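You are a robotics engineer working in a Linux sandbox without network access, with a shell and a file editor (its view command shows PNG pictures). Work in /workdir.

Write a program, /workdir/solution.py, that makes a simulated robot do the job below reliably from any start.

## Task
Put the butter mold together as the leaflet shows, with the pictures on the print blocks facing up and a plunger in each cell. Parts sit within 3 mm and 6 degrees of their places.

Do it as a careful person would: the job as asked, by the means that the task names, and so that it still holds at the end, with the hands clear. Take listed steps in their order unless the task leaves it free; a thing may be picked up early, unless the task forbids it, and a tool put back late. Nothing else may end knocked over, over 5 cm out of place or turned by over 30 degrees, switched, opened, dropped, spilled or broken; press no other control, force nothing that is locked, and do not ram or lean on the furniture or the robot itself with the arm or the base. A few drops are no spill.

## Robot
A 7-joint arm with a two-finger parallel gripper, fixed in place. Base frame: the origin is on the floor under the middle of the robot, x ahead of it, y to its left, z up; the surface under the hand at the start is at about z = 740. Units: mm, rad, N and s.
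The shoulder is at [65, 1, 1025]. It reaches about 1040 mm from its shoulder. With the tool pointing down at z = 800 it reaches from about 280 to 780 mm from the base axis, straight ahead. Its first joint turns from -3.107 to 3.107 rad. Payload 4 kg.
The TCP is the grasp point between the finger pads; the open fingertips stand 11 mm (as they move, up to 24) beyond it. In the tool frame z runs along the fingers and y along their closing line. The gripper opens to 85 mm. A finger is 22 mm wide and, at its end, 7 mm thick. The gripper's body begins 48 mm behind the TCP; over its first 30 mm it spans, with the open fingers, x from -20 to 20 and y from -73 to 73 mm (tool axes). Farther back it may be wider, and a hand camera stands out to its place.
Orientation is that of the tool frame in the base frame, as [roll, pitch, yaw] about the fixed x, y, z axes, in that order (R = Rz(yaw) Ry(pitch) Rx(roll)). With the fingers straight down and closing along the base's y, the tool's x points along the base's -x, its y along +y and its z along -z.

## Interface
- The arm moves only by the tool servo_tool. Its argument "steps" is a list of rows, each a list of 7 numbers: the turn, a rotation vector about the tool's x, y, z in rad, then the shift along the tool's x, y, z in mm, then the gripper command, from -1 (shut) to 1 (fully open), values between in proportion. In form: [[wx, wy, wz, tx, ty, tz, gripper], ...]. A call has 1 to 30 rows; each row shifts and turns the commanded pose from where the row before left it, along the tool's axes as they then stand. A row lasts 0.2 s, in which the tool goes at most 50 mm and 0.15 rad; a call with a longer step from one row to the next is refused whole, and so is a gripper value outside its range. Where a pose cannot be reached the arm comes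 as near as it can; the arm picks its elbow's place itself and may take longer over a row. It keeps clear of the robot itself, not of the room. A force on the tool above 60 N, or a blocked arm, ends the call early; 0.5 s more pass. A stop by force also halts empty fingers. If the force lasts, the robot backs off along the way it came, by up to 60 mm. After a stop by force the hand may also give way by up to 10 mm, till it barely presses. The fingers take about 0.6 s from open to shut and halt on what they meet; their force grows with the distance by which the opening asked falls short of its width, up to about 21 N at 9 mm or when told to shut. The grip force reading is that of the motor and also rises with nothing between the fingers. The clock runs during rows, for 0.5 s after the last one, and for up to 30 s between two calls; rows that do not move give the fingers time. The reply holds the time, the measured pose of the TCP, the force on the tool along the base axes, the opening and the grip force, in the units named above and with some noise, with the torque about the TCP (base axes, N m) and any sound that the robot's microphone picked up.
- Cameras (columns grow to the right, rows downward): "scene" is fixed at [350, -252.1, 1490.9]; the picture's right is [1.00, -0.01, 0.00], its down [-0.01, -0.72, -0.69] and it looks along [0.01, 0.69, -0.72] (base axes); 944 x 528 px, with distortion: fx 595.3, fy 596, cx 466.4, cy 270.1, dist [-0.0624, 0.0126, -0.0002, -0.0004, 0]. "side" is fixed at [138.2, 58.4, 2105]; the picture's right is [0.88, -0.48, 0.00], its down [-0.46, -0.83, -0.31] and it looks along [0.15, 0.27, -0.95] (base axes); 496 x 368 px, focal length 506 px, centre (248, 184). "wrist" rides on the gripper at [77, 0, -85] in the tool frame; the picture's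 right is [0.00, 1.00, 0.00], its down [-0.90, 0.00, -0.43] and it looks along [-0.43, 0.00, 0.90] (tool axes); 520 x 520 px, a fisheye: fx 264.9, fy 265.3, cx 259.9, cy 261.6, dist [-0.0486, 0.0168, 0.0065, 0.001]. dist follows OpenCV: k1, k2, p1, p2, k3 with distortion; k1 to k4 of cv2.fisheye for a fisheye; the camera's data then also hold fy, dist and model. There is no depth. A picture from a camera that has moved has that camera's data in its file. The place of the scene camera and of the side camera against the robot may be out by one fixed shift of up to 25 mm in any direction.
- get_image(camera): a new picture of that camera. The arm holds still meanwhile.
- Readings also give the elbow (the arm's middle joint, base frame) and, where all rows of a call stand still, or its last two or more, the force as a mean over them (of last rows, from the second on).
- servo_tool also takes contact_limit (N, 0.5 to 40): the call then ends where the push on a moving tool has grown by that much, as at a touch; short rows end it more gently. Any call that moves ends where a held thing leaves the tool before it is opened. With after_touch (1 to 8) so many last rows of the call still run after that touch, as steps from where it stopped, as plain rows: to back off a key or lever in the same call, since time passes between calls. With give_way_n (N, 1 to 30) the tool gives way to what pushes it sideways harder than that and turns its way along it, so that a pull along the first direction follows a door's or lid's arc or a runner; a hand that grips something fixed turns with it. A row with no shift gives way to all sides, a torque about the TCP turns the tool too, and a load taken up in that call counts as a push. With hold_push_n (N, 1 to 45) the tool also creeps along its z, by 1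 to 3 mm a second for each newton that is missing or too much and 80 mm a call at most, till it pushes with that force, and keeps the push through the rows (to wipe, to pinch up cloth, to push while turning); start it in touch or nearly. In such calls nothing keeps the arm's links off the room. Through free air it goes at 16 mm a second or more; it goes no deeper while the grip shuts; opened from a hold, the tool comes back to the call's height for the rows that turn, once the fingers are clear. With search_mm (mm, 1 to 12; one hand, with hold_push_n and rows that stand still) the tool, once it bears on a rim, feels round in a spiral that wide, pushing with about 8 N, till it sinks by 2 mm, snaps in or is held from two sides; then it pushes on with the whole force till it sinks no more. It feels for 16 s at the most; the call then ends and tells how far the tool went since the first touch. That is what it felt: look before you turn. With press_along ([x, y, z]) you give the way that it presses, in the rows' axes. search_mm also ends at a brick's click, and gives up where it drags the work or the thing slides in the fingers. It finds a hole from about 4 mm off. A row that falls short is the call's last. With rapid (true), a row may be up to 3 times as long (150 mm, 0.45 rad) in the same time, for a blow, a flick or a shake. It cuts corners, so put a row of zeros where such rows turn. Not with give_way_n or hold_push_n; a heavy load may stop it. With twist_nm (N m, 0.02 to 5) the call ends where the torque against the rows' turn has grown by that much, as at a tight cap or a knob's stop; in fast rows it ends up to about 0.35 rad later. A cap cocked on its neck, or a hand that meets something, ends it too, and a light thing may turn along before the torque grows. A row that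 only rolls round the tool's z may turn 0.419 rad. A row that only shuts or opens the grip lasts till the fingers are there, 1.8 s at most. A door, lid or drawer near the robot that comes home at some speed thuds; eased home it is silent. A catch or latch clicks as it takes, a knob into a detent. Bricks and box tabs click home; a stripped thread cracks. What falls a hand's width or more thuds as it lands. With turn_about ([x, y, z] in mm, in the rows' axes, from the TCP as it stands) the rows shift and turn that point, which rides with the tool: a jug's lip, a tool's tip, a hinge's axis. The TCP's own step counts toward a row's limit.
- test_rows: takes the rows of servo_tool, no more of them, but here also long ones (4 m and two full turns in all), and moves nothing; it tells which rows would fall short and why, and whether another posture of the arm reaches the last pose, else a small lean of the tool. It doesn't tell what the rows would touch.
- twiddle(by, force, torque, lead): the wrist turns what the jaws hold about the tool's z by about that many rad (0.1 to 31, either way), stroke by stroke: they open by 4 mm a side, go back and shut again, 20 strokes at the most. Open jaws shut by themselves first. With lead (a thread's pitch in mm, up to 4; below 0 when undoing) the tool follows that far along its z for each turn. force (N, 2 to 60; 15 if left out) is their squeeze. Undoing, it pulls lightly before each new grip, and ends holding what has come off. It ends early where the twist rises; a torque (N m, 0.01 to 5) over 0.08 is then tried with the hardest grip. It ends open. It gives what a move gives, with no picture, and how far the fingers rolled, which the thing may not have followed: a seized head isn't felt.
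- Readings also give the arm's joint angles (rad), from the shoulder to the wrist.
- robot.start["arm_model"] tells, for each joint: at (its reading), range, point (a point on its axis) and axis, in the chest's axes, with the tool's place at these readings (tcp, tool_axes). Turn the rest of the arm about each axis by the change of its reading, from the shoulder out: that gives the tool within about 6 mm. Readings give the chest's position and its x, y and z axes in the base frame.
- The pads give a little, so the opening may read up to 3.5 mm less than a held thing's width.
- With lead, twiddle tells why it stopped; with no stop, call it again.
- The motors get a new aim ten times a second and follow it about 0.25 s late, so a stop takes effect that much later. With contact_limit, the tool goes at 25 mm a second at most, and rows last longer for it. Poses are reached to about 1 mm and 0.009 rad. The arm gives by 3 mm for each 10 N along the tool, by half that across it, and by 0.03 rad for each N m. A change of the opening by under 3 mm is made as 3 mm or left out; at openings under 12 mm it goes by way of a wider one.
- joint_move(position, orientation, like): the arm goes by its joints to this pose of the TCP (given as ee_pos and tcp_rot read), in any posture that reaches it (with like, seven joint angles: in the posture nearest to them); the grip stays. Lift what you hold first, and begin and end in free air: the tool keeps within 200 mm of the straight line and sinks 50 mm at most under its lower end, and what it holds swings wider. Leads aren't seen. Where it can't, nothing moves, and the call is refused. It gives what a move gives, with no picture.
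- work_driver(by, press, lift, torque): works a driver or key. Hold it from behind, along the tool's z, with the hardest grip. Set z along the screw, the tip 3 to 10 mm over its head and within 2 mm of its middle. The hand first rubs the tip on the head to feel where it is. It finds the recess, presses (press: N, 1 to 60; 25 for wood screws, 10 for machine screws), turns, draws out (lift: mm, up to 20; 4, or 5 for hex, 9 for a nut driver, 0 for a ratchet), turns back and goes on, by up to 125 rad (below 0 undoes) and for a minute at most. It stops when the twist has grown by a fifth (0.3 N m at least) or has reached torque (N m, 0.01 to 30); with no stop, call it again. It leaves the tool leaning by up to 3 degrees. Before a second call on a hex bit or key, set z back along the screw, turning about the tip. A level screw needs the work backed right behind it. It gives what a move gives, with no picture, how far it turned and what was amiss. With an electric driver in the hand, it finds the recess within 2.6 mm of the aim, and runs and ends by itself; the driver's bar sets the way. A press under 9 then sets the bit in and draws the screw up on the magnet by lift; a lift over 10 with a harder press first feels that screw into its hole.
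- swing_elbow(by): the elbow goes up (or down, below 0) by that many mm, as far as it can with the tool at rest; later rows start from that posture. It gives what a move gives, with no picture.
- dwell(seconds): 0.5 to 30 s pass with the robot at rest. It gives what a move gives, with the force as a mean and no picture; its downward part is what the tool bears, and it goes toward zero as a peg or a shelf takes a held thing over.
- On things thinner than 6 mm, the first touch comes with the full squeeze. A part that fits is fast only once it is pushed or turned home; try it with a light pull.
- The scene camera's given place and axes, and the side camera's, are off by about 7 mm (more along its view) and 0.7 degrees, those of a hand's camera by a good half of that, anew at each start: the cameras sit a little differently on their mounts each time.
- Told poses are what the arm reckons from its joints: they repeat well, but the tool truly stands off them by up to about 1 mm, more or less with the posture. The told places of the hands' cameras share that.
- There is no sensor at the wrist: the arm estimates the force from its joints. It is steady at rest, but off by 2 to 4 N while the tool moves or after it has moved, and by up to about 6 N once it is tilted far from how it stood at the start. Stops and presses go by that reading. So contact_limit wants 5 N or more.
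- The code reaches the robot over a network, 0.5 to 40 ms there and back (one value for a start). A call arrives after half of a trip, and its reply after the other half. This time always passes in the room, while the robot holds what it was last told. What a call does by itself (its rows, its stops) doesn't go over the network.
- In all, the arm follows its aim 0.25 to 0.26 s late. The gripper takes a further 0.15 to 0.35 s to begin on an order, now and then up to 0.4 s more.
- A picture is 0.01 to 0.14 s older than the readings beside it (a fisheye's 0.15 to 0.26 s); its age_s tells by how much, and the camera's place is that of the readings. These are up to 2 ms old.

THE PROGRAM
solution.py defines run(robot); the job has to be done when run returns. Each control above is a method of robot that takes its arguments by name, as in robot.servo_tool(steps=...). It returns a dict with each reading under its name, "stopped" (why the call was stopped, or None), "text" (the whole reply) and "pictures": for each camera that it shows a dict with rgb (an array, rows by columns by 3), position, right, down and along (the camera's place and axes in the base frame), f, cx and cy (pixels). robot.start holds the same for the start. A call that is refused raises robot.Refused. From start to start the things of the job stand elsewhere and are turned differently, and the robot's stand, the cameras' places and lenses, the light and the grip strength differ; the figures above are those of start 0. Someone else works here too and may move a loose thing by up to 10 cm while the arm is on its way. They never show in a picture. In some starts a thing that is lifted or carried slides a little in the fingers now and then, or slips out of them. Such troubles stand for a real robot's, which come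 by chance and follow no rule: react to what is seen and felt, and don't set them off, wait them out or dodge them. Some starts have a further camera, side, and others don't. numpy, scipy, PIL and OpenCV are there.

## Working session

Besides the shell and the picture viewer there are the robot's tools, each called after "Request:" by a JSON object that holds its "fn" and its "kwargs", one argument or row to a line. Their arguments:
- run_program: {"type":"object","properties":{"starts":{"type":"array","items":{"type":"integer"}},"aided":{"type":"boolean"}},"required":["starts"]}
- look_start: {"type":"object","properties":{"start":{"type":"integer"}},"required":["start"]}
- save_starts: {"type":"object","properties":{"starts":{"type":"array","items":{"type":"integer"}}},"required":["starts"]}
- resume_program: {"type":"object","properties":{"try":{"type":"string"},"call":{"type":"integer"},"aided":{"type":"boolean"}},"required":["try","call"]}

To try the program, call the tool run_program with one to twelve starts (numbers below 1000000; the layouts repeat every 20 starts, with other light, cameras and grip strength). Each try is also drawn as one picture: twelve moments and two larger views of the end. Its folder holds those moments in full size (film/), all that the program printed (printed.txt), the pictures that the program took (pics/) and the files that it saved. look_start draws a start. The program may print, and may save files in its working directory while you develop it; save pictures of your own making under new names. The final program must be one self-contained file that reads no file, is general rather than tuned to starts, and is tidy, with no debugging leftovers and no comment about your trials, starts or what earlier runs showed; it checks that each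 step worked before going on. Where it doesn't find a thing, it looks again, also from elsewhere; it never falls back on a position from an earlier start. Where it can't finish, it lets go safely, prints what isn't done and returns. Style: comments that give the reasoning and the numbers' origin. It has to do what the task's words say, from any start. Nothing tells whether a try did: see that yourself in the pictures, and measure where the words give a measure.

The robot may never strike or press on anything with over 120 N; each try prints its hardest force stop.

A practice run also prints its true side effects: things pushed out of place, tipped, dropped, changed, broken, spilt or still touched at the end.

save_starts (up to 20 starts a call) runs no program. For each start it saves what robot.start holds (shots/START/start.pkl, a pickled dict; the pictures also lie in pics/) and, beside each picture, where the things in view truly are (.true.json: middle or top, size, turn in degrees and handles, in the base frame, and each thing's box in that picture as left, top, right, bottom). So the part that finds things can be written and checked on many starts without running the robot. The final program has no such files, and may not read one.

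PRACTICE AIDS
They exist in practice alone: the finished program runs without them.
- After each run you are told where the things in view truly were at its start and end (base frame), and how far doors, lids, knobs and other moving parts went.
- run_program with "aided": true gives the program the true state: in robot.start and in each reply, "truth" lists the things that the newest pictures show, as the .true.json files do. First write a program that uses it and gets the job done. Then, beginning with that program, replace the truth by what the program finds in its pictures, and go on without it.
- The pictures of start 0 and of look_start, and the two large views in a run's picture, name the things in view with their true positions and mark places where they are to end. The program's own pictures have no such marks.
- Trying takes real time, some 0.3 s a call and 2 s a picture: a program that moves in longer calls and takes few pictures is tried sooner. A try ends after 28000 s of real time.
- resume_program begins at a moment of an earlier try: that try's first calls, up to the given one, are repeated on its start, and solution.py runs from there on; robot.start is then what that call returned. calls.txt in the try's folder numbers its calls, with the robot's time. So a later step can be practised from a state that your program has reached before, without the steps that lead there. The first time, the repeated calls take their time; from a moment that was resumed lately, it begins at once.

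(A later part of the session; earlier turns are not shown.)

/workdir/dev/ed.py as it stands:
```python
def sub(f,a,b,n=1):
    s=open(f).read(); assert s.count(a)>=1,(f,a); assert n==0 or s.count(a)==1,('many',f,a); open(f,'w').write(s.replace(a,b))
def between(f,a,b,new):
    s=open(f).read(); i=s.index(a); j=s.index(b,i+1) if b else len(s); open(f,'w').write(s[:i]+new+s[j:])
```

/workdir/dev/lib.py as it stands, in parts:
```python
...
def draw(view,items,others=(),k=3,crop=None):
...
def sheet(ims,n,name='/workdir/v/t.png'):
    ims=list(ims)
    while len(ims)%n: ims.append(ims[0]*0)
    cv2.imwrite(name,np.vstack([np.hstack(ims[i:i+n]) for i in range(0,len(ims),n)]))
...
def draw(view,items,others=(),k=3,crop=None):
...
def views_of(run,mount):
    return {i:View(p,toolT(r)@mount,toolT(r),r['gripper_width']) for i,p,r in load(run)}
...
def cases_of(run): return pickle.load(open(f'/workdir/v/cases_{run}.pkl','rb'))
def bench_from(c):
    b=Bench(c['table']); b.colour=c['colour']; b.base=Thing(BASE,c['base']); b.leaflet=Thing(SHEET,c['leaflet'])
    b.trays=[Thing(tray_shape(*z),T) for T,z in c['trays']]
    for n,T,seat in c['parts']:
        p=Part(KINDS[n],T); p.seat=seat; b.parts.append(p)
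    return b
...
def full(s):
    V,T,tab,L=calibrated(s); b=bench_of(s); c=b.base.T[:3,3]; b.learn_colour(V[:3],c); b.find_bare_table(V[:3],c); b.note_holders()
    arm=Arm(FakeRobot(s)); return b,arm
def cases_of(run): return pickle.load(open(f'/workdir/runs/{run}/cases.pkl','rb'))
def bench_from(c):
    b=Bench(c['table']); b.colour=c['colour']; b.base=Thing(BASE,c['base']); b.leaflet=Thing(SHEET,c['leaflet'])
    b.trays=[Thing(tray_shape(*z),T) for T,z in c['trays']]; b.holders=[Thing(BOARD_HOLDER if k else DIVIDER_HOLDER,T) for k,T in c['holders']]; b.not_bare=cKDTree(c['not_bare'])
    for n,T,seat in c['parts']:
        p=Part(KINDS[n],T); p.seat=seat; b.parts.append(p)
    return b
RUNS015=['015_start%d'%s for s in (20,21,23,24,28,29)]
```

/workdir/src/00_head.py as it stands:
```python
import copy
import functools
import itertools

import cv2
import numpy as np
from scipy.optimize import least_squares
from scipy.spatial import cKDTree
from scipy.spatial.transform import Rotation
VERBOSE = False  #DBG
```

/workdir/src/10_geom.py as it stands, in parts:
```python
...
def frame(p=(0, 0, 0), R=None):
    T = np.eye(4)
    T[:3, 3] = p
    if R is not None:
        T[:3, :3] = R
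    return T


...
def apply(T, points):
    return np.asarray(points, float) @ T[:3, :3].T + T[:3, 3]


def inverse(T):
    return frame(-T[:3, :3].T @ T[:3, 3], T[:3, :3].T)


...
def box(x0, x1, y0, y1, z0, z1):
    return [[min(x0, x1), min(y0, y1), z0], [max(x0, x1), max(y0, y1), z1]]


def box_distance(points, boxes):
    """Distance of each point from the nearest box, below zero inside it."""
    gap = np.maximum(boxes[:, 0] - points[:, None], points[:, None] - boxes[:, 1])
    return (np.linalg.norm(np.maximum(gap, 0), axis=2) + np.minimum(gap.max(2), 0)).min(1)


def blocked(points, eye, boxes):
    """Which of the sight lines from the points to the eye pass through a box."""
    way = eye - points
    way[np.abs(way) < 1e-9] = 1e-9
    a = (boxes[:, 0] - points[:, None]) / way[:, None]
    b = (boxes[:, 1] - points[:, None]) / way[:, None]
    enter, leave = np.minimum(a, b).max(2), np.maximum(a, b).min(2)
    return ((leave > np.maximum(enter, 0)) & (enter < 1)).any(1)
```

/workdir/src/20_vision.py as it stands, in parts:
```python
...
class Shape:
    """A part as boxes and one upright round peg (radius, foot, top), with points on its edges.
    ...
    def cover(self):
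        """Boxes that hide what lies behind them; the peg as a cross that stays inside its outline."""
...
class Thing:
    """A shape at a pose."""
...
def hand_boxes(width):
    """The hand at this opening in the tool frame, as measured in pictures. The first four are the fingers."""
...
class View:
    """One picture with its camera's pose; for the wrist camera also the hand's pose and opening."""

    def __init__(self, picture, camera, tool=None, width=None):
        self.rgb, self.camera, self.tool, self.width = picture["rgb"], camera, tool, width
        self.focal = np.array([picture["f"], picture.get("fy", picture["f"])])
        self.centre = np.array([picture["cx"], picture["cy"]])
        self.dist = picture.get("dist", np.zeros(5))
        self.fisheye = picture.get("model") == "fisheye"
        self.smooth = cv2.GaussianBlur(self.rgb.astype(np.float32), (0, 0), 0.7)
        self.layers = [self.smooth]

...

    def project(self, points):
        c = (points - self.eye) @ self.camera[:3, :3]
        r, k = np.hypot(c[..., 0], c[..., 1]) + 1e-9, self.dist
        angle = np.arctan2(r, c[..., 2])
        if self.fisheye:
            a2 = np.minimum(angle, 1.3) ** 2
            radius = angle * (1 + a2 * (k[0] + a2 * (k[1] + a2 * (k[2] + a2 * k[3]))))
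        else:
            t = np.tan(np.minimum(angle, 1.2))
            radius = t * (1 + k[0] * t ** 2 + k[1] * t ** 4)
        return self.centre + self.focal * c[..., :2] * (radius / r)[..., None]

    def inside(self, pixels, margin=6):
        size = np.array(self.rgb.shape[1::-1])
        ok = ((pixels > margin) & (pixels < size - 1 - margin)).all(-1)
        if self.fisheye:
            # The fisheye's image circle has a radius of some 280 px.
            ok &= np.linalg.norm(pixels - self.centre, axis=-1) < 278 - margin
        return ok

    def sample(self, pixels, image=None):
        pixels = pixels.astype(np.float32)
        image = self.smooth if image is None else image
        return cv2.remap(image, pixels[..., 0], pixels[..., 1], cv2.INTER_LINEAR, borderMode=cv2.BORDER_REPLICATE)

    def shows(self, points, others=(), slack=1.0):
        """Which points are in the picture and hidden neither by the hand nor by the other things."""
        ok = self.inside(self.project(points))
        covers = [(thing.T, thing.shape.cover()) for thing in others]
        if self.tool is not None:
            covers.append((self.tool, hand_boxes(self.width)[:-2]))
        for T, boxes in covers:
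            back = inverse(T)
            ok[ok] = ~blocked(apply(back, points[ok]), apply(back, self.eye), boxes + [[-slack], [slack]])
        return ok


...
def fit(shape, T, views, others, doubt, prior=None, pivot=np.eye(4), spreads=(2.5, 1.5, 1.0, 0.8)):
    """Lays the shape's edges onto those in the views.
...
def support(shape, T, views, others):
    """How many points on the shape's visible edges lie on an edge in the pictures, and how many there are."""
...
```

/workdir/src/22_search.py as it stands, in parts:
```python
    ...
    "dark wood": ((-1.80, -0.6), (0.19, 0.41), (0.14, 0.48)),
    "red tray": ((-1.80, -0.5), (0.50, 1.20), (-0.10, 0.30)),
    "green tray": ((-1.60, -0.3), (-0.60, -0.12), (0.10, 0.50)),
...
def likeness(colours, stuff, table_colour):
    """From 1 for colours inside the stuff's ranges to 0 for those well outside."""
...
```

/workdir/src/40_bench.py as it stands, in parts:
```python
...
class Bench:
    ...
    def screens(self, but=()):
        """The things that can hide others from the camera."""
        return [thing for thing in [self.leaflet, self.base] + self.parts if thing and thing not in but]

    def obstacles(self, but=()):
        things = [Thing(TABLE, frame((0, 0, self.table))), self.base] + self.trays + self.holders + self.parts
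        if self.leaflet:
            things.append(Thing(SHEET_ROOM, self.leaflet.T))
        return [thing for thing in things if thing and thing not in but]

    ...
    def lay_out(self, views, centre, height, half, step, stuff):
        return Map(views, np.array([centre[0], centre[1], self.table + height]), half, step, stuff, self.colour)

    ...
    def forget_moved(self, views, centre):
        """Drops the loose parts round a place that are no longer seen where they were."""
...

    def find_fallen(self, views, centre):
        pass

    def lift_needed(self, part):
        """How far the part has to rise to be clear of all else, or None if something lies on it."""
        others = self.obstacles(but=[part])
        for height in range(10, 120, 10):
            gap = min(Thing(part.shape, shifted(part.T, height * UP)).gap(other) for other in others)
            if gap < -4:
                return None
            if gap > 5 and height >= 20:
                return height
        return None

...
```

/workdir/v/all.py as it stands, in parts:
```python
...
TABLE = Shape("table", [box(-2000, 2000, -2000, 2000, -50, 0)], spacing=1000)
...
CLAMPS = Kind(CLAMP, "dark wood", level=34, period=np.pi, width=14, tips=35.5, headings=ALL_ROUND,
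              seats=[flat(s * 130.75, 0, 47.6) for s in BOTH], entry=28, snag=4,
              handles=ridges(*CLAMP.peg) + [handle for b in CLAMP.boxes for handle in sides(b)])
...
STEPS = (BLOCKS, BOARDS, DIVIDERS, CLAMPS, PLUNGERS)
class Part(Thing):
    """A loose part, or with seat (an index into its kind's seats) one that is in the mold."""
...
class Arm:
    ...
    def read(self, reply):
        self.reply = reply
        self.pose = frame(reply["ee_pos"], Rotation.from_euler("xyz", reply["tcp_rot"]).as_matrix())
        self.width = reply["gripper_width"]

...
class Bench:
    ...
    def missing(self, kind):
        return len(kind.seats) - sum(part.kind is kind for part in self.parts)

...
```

View /workdir/v/t.png

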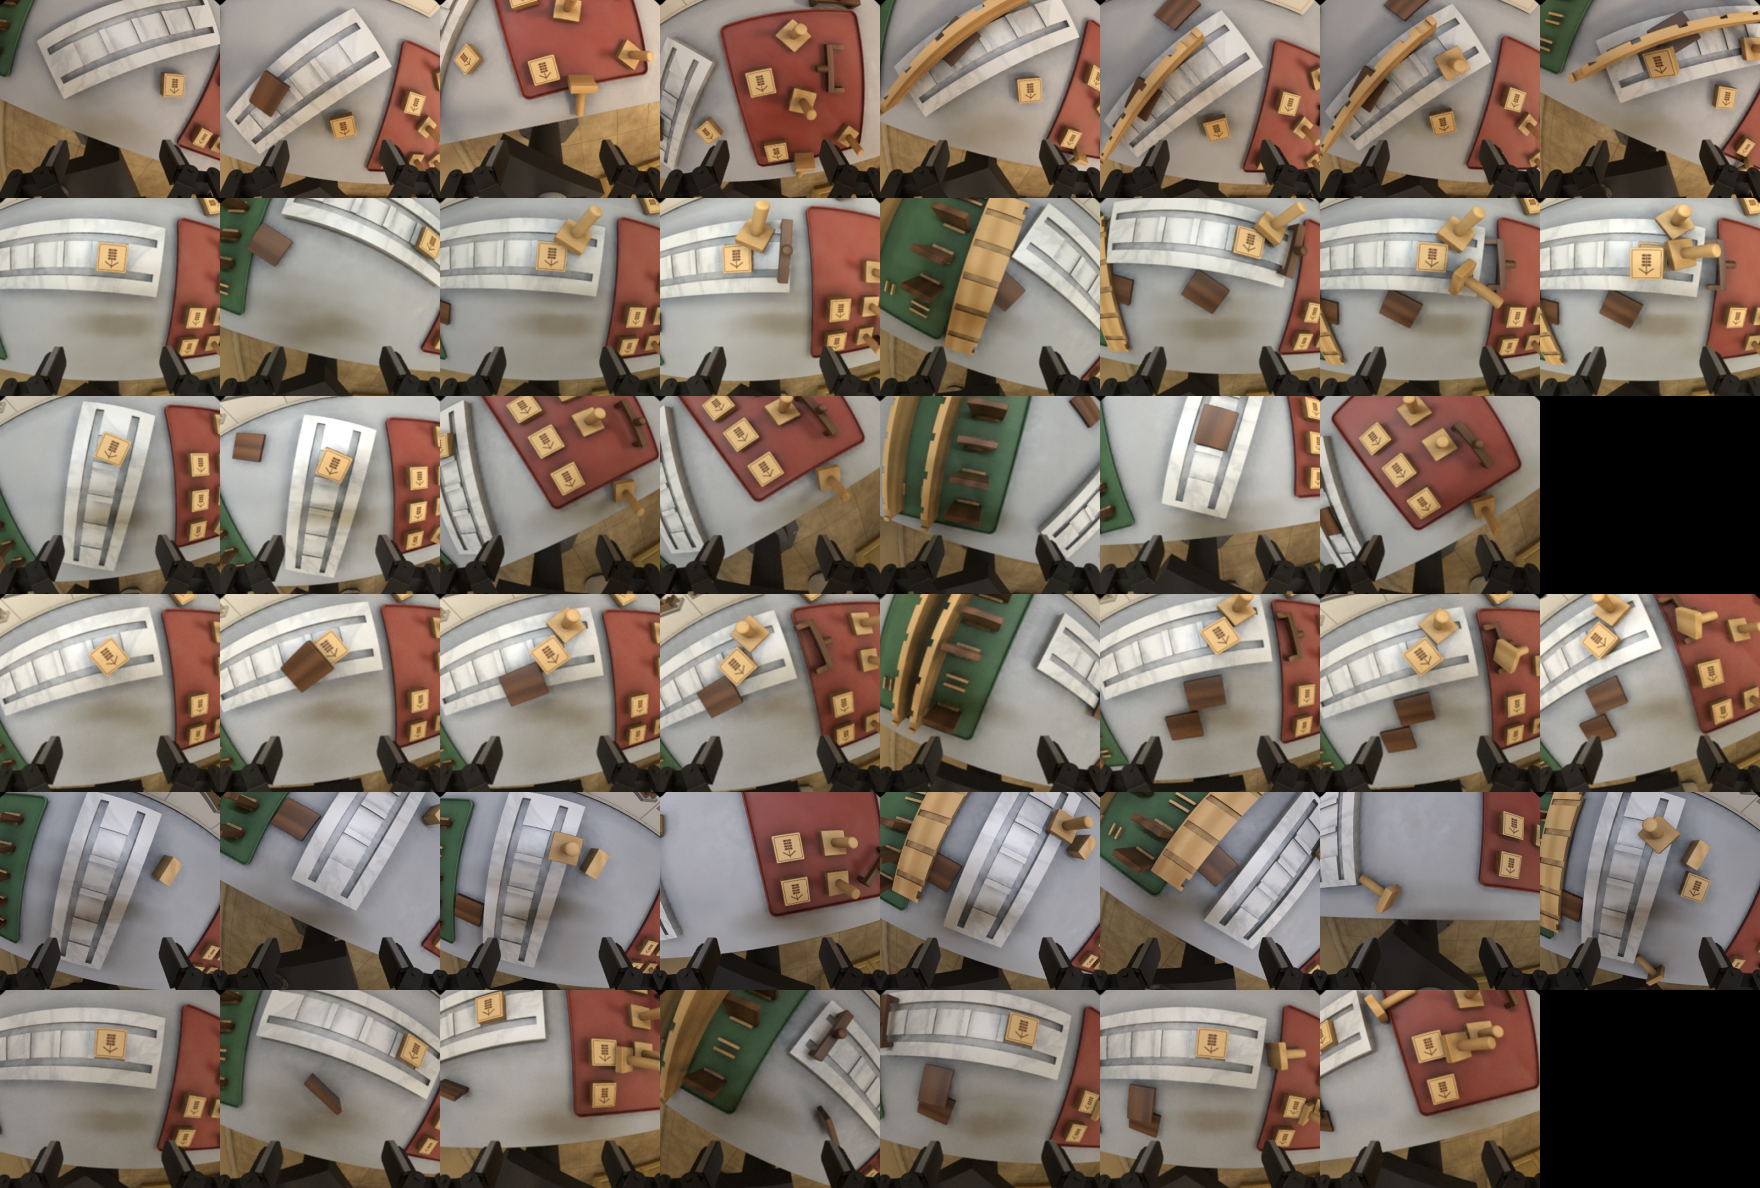

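```bash
cd /workdir && python3 - <<'E'
exec(open('dev/ed.py').read())
sub('src/00_head.py','from scipy.optimize','from scipy import ndimage\nfrom scipy.optimize')
between('src/10_geom.py','def blocked(',None,'''def first_hit(starts, ways, boxes):
    """How many times its way each ray runs till it meets a box; infinite if it meets none."""
    ways = np.where(np.abs(ways) < 1e-9, 1e-9, ways)[:, None]
    a, b = ((boxes[:, side] - starts[:, None]) / ways for side in (0, 1))
    enter, leave = np.maximum(np.minimum(a, b).max(2), 0), np.maximum(a, b).min(2)
    return np.where(leave > enter, enter, np.inf).min(1)


def blocked(points, eye, boxes):
    """Which of the sight lines from the points to the eye pass through a box."""
    return first_hit(points, eye - points, boxes) < 1
''')
f='src/20_vision.py'
between(f,'    def project(self','    def inside(','''    def project(self, points):
        c = (points - self.eye) @ self.camera[:3, :3]
        r = np.hypot(c[..., 0], c[..., 1]) + 1e-9
        return self.centre + self.focal * c[..., :2] * (self.radius(np.arctan2(r, c[..., 2])) / r)[..., None]

    def radius(self, angle):
        """OpenCV's fisheye model."""
        a2, k = np.minimum(angle, 1.3) ** 2, self.dist
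        return angle * (1 + a2 * (k[0] + a2 * (k[1] + a2 * (k[2] + a2 * k[3]))))

    def depths(self, things, slack):
        """For every second pixel, the distance to the nearest of the things, each grown by slack."""
        rows, columns = self.rgb.shape[:2]
        pixels = (np.dstack(np.meshgrid(np.arange(0, columns, 2), np.arange(0, rows, 2))) - self.centre) / self.focal
        r, angles = np.linalg.norm(pixels, axis=2) + 1e-9, np.linspace(0, 1.6, 200)
        angle = np.interp(r, self.radius(angles), angles)
        rays = np.dstack([pixels * (np.sin(angle) / r)[..., None], np.cos(angle)]).reshape(-1, 3) @ self.camera[:3, :3].T
        depth = np.full(len(rays), np.inf)
        for thing in things:
            eye, ways, grow = apply(inverse(thing.T), [self.eye]), rays @ thing.T[:3, :3], [[-slack], [slack]]
            near = first_hit(eye, ways, thing.shape.bounds + grow) < np.inf
            depth[near] = np.minimum(depth[near], first_hit(eye, ways[near], thing.shape.solid + grow))
        return depth.reshape(r.shape)

''')
sub(f,'''        self.dist = picture.get("dist", np.zeros(5))
        self.fisheye = picture.get("model") == "fisheye"
''','''        self.dist = picture["dist"]
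''')
sub(f,'''[picture["f"], picture.get("fy", picture["f"])]''','''[picture["f"], picture["fy"]]''')
between(f,'        ok = ((pixels > margin)','    def sample(','''        # The fisheye's image circle has a radius of some 280 px.
        return (((pixels > margin) & (pixels < size - 1 - margin)).all(-1)
                & (np.linalg.norm(pixels - self.centre, axis=-1) < 278 - margin))

''')
sub(f,'''"""One picture with its camera's pose; for the wrist camera also the hand's pose and opening."""

    def __init__(self, picture, camera, tool=None, width=None):''','''"""One picture of the wrist camera, with the camera's pose and the hand's pose and opening."""

    def __init__(self, picture, camera, tool, width):''')
sub(f,'''        covers = [(thing.T, thing.shape.cover()) for thing in others]
        if self.tool is not None:
            covers.append((self.tool, hand_boxes(self.width)[:-2]))
        for T, boxes in covers:''','''        for T, boxes in [(thing.T, thing.shape.cover()) for thing in others] + [(self.tool, hand_boxes(self.width)[:-2])]:''')
f='src/22_search.py'
sub(f,'''    "red tray"''','''    "any wood": ((-3.0, 0.4), (0.11, 0.47), (0.04, 1.20)),
    "red tray"''')
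open(f,'a').write('''

class Hull:
    """The space round a place where the views show wood that no known thing accounts for.

    A part fits where none of it reaches into empty space and its edges run along the hull's surface.
    """

    STEP = 3.0

    def __init__(self, views, corner, size, wooden, plain, table_colour):
        self.corner = corner
        counts = (np.array(size) / self.STEP).astype(int)
        points = corner + self.STEP * np.indices(counts).reshape(3, -1).T
        votes, against = np.zeros(len(points)), np.zeros(len(points))
        for view in views:
            left = np.nonzero(against < 1.5)[0]
            pixels = view.project(points[left])
            inside = view.inside(pixels)
            left, (columns, rows) = left[inside], np.rint(pixels[inside]).astype(int).T
            hand = Thing(Shape("hand", hand_boxes(view.width)[:-2], spacing=99), view.tool)
            wood, other = view.depths(wooden + [hand], 2.5), view.depths(plain, -0.5)
            like = likeness(view.smooth, "any wood", table_colour)[rows, columns]
            wood, other = wood[rows // 2, columns // 2], other[rows // 2, columns // 2]
            seen = np.linalg.norm(points[left] - view.eye, axis=1) < np.minimum(wood, other)
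            against[left] += seen * (1 - like)
            votes[left] += seen * like * (other < wood)
        empty = against > 0.7 + 0.1 * votes
        for thing in wooden + plain:
            local = apply(inverse(thing.T), points[~empty])
            solid = box_distance(local, thing.shape.bounds) < 0
            solid[solid] = box_distance(local[solid], thing.shape.solid) < -0.5
            empty[~empty] = solid
        self.full = ndimage.binary_opening((~empty & (votes > 1.5)).reshape(counts), np.ones((2, 2, 2)))
        outside, beside, within = (ndimage.distance_transform_edt(mask, self.STEP).clip(0, 60)
                                   for mask in (empty.reshape(counts), ~self.full, np.pad(self.full, 1)))
        # Distances count from the faces between the cells, not from their middles.
        astray = np.maximum(beside + within[1:-1, 1:-1, 1:-1] - self.STEP / 2, 0)
        self.misfit = ndimage.gaussian_filter(np.maximum(outside - self.STEP / 2, 0) + 0.35 * astray, 0.6).astype(np.float32)

    def misfits(self, points, turns, middles):
        cells = (np.einsum("...ij,nj->...ni", turns, points) + middles[..., None, :] - self.corner) / self.STEP
        values = ndimage.map_coordinates(self.misfit, np.moveaxis(cells, -1, 0), order=1, mode="nearest")
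        return (values + np.maximum(-cells[..., 2], 0) * self.STEP).mean(-1)

    def matches(self, shape, most):
        """The poses at which the shape fits best, found by a random search whose steps shrink."""
        cells = np.argwhere(self.full)
        if len(cells) < 100:
            return []
        chance = np.random.default_rng(0)
        middle = shape.skin.mean(0)
        points = chance.permutation(shape.skin - middle)[:70]
        radius = np.linalg.norm(points, axis=1).max()
        turns = Rotation.random(8000, random_state=chance).as_matrix()
        middles = self.corner + self.STEP * chance.choice(cells, len(turns))
        misfits = self.misfits(points, turns, middles)
        for step, count in zip(np.geomspace(9, 0.7, 24), np.geomspace(500, 60, 24).astype(int)):
            best = np.argsort(misfits)[:count]
            # A long part turns more freely about its length.
            swings = chance.normal(0, 0.7 * step, (count * 20, 3)) / np.sqrt(np.sum(points.var(0)) - points.var(0)) 
            swings[::20] = 0
            shifts = chance.normal(0, 0.7 * step, (count, 20, 3)) * (np.arange(20) > 0)[:, None]
            turns = turns[best, None] @ Rotation.from_rotvec(swings).as_matrix().reshape(count, 20, 3, 3)
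            middles = middles[best, None] + shifts
            misfits = self.misfits(points, turns, middles)
            turns, middles, misfits = (a[np.arange(count), misfits.argmin(1)] for a in (turns, middles, misfits))
        found = []
        for i in np.argsort(misfits):
            T = frame(middles[i] - turns[i] @ middle, turns[i])
            if len(found) < most and all(
                    cKDTree(apply(other, shape.skin)).query(apply(T, shape.skin))[0].max() > 7 for _, other in found):
                found.append((misfits[i], T))
        return found
''')
E
cat > dev/t_hull.py <<'E'
exec(open('/workdir/dev/lib.py').read())
import time
def hull_of(b,views,centre):
    wooden=b.parts+b.holders+[b.leaflet]; plain=[Thing(TABLE,frame((0,0,b.table))),b.base]+b.trays
    return Hull(views,np.r_[centre[:2]-240,b.table+1],(480,480,150),wooden,plain,b.colour)
ims=[]
r=RUNS015[int(sys.argv[1])]; C=cases_of(r); V=views_of(r,C[0]['mount'])
for c in C[:8]:
    b=bench_from(c); views=[V[i] for i in c['views']]; t=time.time(); h=hull_of(b,views,c['centre']); print(time.time()-t,h.full.sum(),[b.missing(k) for k in STEPS])
    top=(h.full*np.arange(1,h.full.shape[2]+1)).max(2)
    ims.append(cv2.resize(cv2.applyColorMap((top*7).clip(0,255).astype(np.uint8),cv2.COLORMAP_TURBO)[::-1,::-1],(400,400),interpolation=cv2.INTER_NEAREST))
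    v=views[3]; like=likeness(v.smooth,'any wood',b.colour); ims.append(cv2.resize((v.rgb[:,:,::-1]*(0.3+0.7*like[...,None])+(1-like[...,None])*[90,0,0]).astype(np.uint8),(400,400)))
sheet(ims,4)
E
export OMP_NUM_THREADS=1 OPENBLAS_NUM_THREADS=1; python3 dev/t_hull.py 1
```

```text
11.516938924789429 39820 [1, 0, 0, 0, 0]
10.594354152679443 95798 [1, 0, 1, 0, 0]
10.114860773086548 46827 [0, 0, 1, 0, 1]
10.527428388595581 49265 [0, 0, 1, 1, 1]
9.980700016021729 112819 [0, 1, 1, 1, 1]
9.463680267333984 108241 [0, 0, 3, 1, 1]
7.793739557266235 83570 [0, 0, 1, 1, 2]
6.22501015663147 84474 [1, 0, 1, 1, 2]
```

View /workdir/v/t.png

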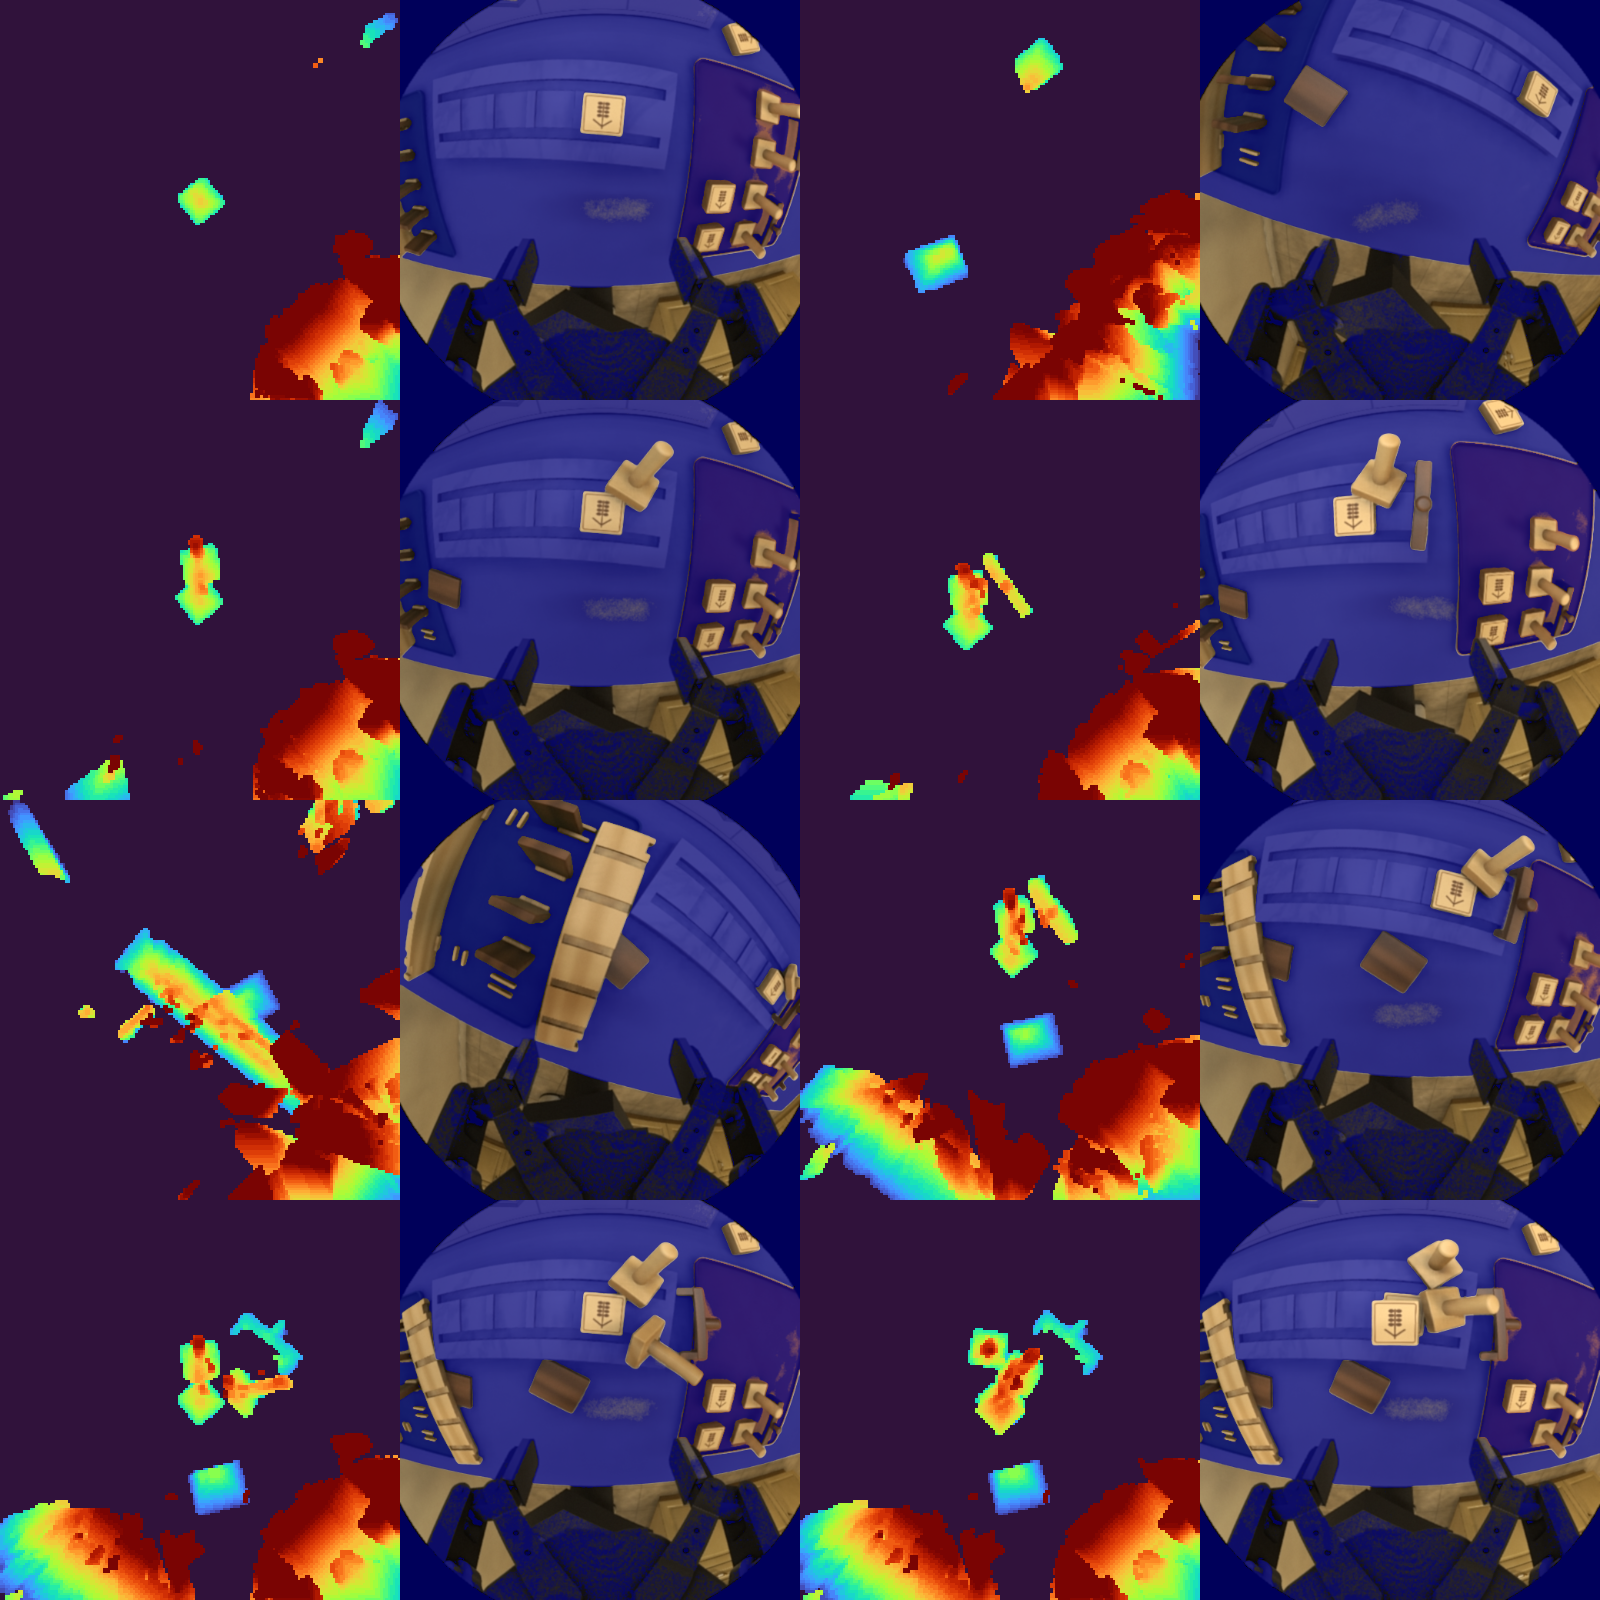

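```bash
cd /workdir && python3 - <<'E'
exec(open('dev/ed.py').read())
sub('src/00_head.py','import cKDTree','import ConvexHull, cKDTree')
f='src/22_search.py'
between(f,'    def __init__(self, views, corner','        empty = against','''    def __init__(self, views, corner, size, wooden, plain, top, table_colour):
        """corner lies on the table, and top is the convex outline of the table's top."""
        self.corner = corner
        counts = (np.array(size) / self.STEP).astype(int)
        points = corner + self.STEP * np.indices(counts).reshape(3, -1).T
        votes, against = np.zeros(len(points)), np.zeros(len(points))
        for view in views:
            left = np.nonzero(against < 1.5)[0]
            pixels = view.project(points[left])
            inside = view.inside(pixels)
            left, (columns, rows) = left[inside], np.rint(pixels[inside]).astype(int).T
            rays = view.rays()
            hand = Thing(Shape("hand", hand_boxes(view.width)[:-2], spacing=99), view.tool)
            wood, other = depths(view.eye, rays, wooden + [hand], 2.5), depths(view.eye, rays, plain, -0.5)
            # The floor beyond the table has the colour of wood too.
            ground = view.eye[:2] + rays[..., :2] * (view.eye[2] - corner[2]) / np.maximum(-rays[..., 2:], 0.01)
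            telling = (other < wood) & ((ground @ top.equations[:, :2].T + top.equations[:, 2]).max(2) < 0)
            like = likeness(view.smooth, "any wood", table_colour)[rows, columns]
            seen = np.linalg.norm(points[left] - view.eye, axis=1) < np.minimum(wood, other)[rows // 2, columns // 2]
            against[left] += seen * (1 - like)
            votes[left] += seen * like * telling[rows // 2, columns // 2]
''')
sub(f,'''class Hull:''','''def depths(eye, rays, things, slack):
    """How far each ray runs till it meets one of the things, each grown by slack."""
    depth, grow = np.full(rays.shape[:2], np.inf), [[-slack], [slack]]
    for thing in things:
        start, ways = apply(inverse(thing.T), [eye]), rays @ thing.T[:3, :3]
        low, high = thing.shape.bounds[0] + grow
        towards = (low + high) / 2 - start[0]
        near = np.linalg.norm(np.cross(ways, towards), axis=2) < np.linalg.norm(high - low) / 2
        depth[near] = np.minimum(depth[near], first_hit(start, ways[near], thing.shape.solid + grow))
    return depth


class Hull:''')
f='src/20_vision.py'
between(f,'    def depths(self','    def inside(','''    def rays(self):
        """The sight lines of every second pixel."""
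        rows, columns = self.rgb.shape[:2]
        pixels = (np.dstack(np.meshgrid(np.arange(0, columns, 2), np.arange(0, rows, 2))) - self.centre) / self.focal
        r, angles = np.linalg.norm(pixels, axis=2) + 1e-9, np.linspace(0, 1.6, 200)
        angle = np.interp(r, self.radius(angles), angles)
        return np.dstack([pixels * (np.sin(angle) / r)[..., None], np.cos(angle)]) @ self.camera[:3, :3].T

''')
f='src/40_bench.py'
between(f,'    def find_fallen(','    def lift_needed','''    def hull(self, views, centre):
        laid = self.lay_out(views, centre, 0, 450, 5, "table")
        top = np.vstack([laid.points[ndimage.binary_opening(laid.like > 0.7, np.ones((4, 4)))]]
                        + [apply(tray.T, tray.shape.points) for tray in self.trays])
        # The tallest thing to be found is a plunger that stands on the dividers, 160 mm.
        return Hull(views, np.r_[centre[:2] - 220, self.table + 1], (440, 440, 165),
                    self.parts + self.holders + [self.leaflet], [self.obstacles()[0], self.base] + self.trays,
                    ConvexHull(top[:, :2]), self.colour)

    def find_fallen(self, views, centre):
        """Adds the missing parts that these views show, however they lie."""
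        while any(self.missing(kind) for kind in STEPS):
            hull, others = self.hull(views, centre), self.screens()
            found = []
            for kind in filter(self.missing, STEPS):
                for misfit, T in hull.matches(kind.shape, 8):
                    T, _ = fit(kind.shape, T, views, others, (4, 4, 4, 0.15, 0.15, 0.15), spreads=(5, 4, 3, 2.5, 2, 1.5, 1))
                    hits, total = support(kind.shape, T, views, others)
                    gap = min(Thing(kind.shape, T).gap(other) for other in self.obstacles())
                    print("      cand", kind.name, T[:3, 3], T[2, :3], round(misfit, 2), hits, total, round(hits / max(total, 1), 2), round(gap, 1)) if VERBOSE else 0  #DBG
                    if -3 < gap < 4:
                        found.append((hits / (total + 50), kind, T))
            agreed, kind, T = max(found, key=lambda f: f[0], default=(0, None, None))
            if agreed < 0.6:
                return
            print("   fallen", kind.name, T[:3, 3], T[2, :3], round(agreed, 2))  #DBG
            self.parts.append(Part(kind, T))

''')
E
cat > dev/t_hull.py <<'E'
exec(open('/workdir/dev/lib.py').read())
import time
VERBOSE=len(sys.argv)>2
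ims=[]
r=RUNS015[int(sys.argv[1])]; C=cases_of(r); V=views_of(r,C[0]['mount'])
# a bench that is carried on from case to case, without what the run's own finder added
added=[]; prev=None; kept=[]
for n,c in enumerate(C[:8]):
    b=bench_from(c); views=[V[i] for i in c['views']]
    if prev is None: first=[p for p in c['parts']]
    b.parts=[p for p in b.parts if any(np.linalg.norm((p.T-q[1])[:3,3])<3 and q[0]==p.kind.name for q in first)]
    for p in kept:
        if b.missing(p.kind)>0: b.parts.append(p)
    prev=c; t=time.time(); print('case',n,[b.missing(k) for k in STEPS])
    b.forget_moved(views,c['centre']); before=list(b.parts); b.find_fallen(views,c['centre']); new=[p for p in b.parts if p not in before]; kept=[p for p in kept if p in b.parts]+new
    print('   left',[b.missing(k) for k in STEPS],round(time.time()-t))
    for v in (views[3],views[0]):
        im=draw(v,[(p.shape,p.T) for p in new],[p for p in b.screens() if p not in new],k=2) if new else cv2.resize(v.rgb[:,:,::-1],None,fx=2,fy=2)
        q=v.project(np.r_[c['centre'][:2],760] if not new else apply(new[0].T,new[0].shape.bounds[0].mean(0)))*2
        ims.append(cv2.getRectSubPix(im,(400,400),tuple(q)))
sheet(ims,4,f'/workdir/v/h{sys.argv[1]}.png')
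E
export OMP_NUM_THREADS=1 OPENBLAS_NUM_THREADS=1; python3 dev/t_hull.py 0 v > v/h0.txt & python3 dev/t_hull.py 1 v > v/h1.txt; wait; grep -v cand v/h0.txt v/h1.txt -h; head -32 v/h0.txt
```

```text
case 0 [1, 0, 0, 0, 0]
   fallen block [311.6  345.37 739.16] [0.01 0.01 1.  ] 0.87
   left [0, 0, 0, 0, 0] 13
case 1 [0, 0, 1, 0, 0]
   forget clamp [384.63 688.03 741.49] 56 100
   left [0, 0, 1, 1, 0] 15
case 2 [0, 0, 0, 0, 1]
   forget clamp [568.45 228.67 742.59] 128 231
   left [0, 0, 0, 1, 1] 22
case 3 [0, 0, 0, 2, 0]
   forget block [359.98 208.91 742.59] 27 54
   left [1, 0, 0, 2, 0] 22
case 4 [0, 1, 0, 2, 0]
   left [0, 1, 0, 2, 0] 22
case 5 [0, 1, 1, 2, 0]
   left [0, 1, 1, 2, 0] 31
case 6 [0, 1, 1, 2, 1]
   fallen plunger [379.29 430.1  762.82] [0.   0.01 1.  ] 0.83
   left [0, 1, 1, 2, 0] 47
case 7 [1, 1, 0, 2, 0]
   left [1, 1, 0, 2, 0] 16
case 0 [1, 0, 0, 0, 0]
   fallen block [486.42 412.62 757.35] [-0.01 -0.    1.  ] 0.76
   left [0, 0, 0, 0, 0] 13
case 1 [0, 0, 1, 0, 0]
   forget divider [232.8  645.76 743.66] 291 814
   fallen divider [257.75 504.13 745.6 ] [ 0.99 -0.06  0.15] 0.81
   fallen divider [231.59 647.29 743.39] [-0.14 -0.01  0.99] 0.72
   left [0, 0, 0, 0, 0] 25
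case 2 [0, 0, 0, 0, 1]
   fallen plunger [525.94 411.57 772.14] [-0.46  0.    0.89] 0.78
   left [0, 0, 0, 0, 0] 11
case 3 [0, 0, 0, 1, 0]
   fallen clamp [535.88 366.95 763.46] [-0.    0.01  1.  ] 0.84
   left [0, 0, 0, 0, 0] 16
case 4 [0, 1, 0, 0, 0]
   forget divider [274.21 681.7  743.66] 21 137
   forget divider [275.19 681.1  743.66] 347 945
   forget divider [257.75 504.13 745.6 ] 55 736
   fallen board [211.96 564.7  757.04] [-0.   -1.   -0.02] 0.87
   left [0, 0, 3, 0, 0] 39
case 5 [0, 0, 4, 0, 0]
   left [0, 0, 4, 0, 0] 16
case 6 [0, 0, 3, 0, 1]
   forget plunger [525.98 411.72 772.22] 273 813
   forget clamp [535.78 366.75 763.44] 206 1141
   left [0, 0, 3, 1, 2] 27
case 7 [1, 0, 3, 1, 2]
   left [1, 0, 3, 1, 2] 24
case 0 [1, 0, 0, 0, 0]
      cand block [311.6  345.37 739.16] [0.01 0.01 1.  ] 1.54 547 578 0.95 0.1
   fallen block [311.6  345.37 739.16] [0.01 0.01 1.  ] 0.87
   left [0, 0, 0, 0, 0] 13
case 1 [0, 0, 1, 0, 0]
   forget clamp [384.63 688.03 741.49] 56 100
      cand divider [582.81 321.26 788.99] [-0.07  1.   -0.07] 1.4 62 297 0.21 8.9
      cand divider [575.15 321.12 789.55] [-0.14  0.99 -0.  ] 1.41 50 315 0.16 7.8
      cand divider [631.3  321.2  787.08] [-0.11 -0.99  0.03] 1.55 60 340 0.18 5.8
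      cand clamp [617.96 327.44 813.33] [-0.23  0.07 -0.97] 1.13 50 252 0.2 9.3
      cand clamp [610.88 327.76 811.57] [-0.21 -0.11 -0.97] 1.16 60 324 0.19 5.3
      cand clamp [618.9  320.74 813.95] [ 0.01  0.02 -1.  ] 1.17 76 276 0.28 9.9
      cand clamp [620.86 316.83 764.21] [-0.21 -0.03  0.98] 1.18 50 264 0.19 8.3
      cand clamp [624.52 315.77 763.  ] [-0.2   0.04  0.98] 1.19 43 246 0.17 12.1
      cand clamp [604.96 328.46 814.82] [-0.25 -0.07 -0.96] 1.21 58 281 0.21 0.4
      cand clamp [609.54 327.65 808.12] [-0.13 -0.19 -0.97] 1.23 96 358 0.27 1.7
   left [0, 0, 1, 1, 0] 15
case 2 [0, 0, 0, 0, 1]
   forget clamp [568.45 228.67 742.59] 128 231
      cand clamp [274.85 110.88 919.02] [-0.1   0.95 -0.31] 0.6 23 230 0.1 25.0
      cand clamp [184.56 -59.14 757.03] [0.97 0.22 0.09] 0.63 46 466 0.1 2.3
      cand clamp [198.86 -65.95 763.25] [-0.95 -0.33 -0.01] 0.63 40 359 0.11 3.7
      cand clamp [271.78 108.18 917.88] [ 0.1  -0.89 -0.44] 0.63 32 231 0.14 25.0
      cand clamp [208.94 -25.45 765.06] [ 0.97 -0.23 -0.09] 0.64 54 376 0.14 6.7
      cand clamp [208.18 -22.22 765.47] [-0.97  0.25 -0.04] 0.64 76 441 0.17 7.9
      cand clamp [353.73 -19.24 747.06] [-1.  0.  0.] 0.64 128 821 0.16 1.4
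      cand clamp [266.43  99.2  920.73] [ 0.09 -0.94 -0.33] 0.65 20 169 0.12 25.0
      cand plunger [264.17 -37.04 761.73] [-1.   -0.06 -0.03] 0.65 46 323 0.14 0.8
      cand plunger [142.28 215.25 829.51] [-0.37 -0.05 -0.93] 0.66 15 172 0.09 22.2
      cand plunger [238.43 -40.07 761.85] [ 0.01 -1.   -0.04] 0.66 39 323 0.12 1.7
      cand plunger [250.37 -24.77 759.57] [-0.01 -1.    0.  ] 0.66 48 347 0.14 0.1
      cand plunger [256.78 -32.56 760.5 ] [-0.01 -1.   -0.02] 0.66 48 288 0.17 0.6
```

```bash
cd /workdir && cat > dev/t2.py <<'E'
exec(open('/workdir/dev/lib.py').read())
ims=[]
for r,n in ((0,1),(0,2),(0,4)):
    r=RUNS015[r]; C=cases_of(r); V=views_of(r,C[0]['mount']); c=C[n]; b=bench_from(c); views=[V[i] for i in c['views']]
    h=b.hull(views,c['centre']); top=(h.full*np.arange(1,h.full.shape[2]+1)).max(2)
    ims.append(cv2.resize(cv2.applyColorMap((top*7).clip(0,255).astype(np.uint8),cv2.COLORMAP_TURBO)[::-1,::-1],(400,400),interpolation=cv2.INTER_NEAREST))
    laid=b.lay_out(views,c['centre'],0,450,5,'table'); ims.append(cv2.resize(cv2.cvtColor((laid.like.T[::-1,::-1]*255).astype(np.uint8),cv2.COLOR_GRAY2BGR),(400,400)))
    for v in views[3],views[1]:
        like=likeness(v.smooth,'any wood',b.colour); ims.append(cv2.resize((v.rgb[:,:,::-1]*(0.3+0.7*like[...,None])+(1-like[...,None])*[90,0,0]).astype(np.uint8),(400,400)))
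c=C[0]; b=bench_from(c); p=[p for p in b.parts if p.kind is CLAMPS and p.T[1,3]>600][0]
for i in sorted(V)[10:14]: ims.append(cv2.resize(draw(V[i],[(p.shape,p.T)],b.screens(but=[p]),k=2),(400,400),interpolation=cv2.INTER_AREA))
sheet(ims,4)
E
python3 dev/t2.py
```

```text
(no output)
```

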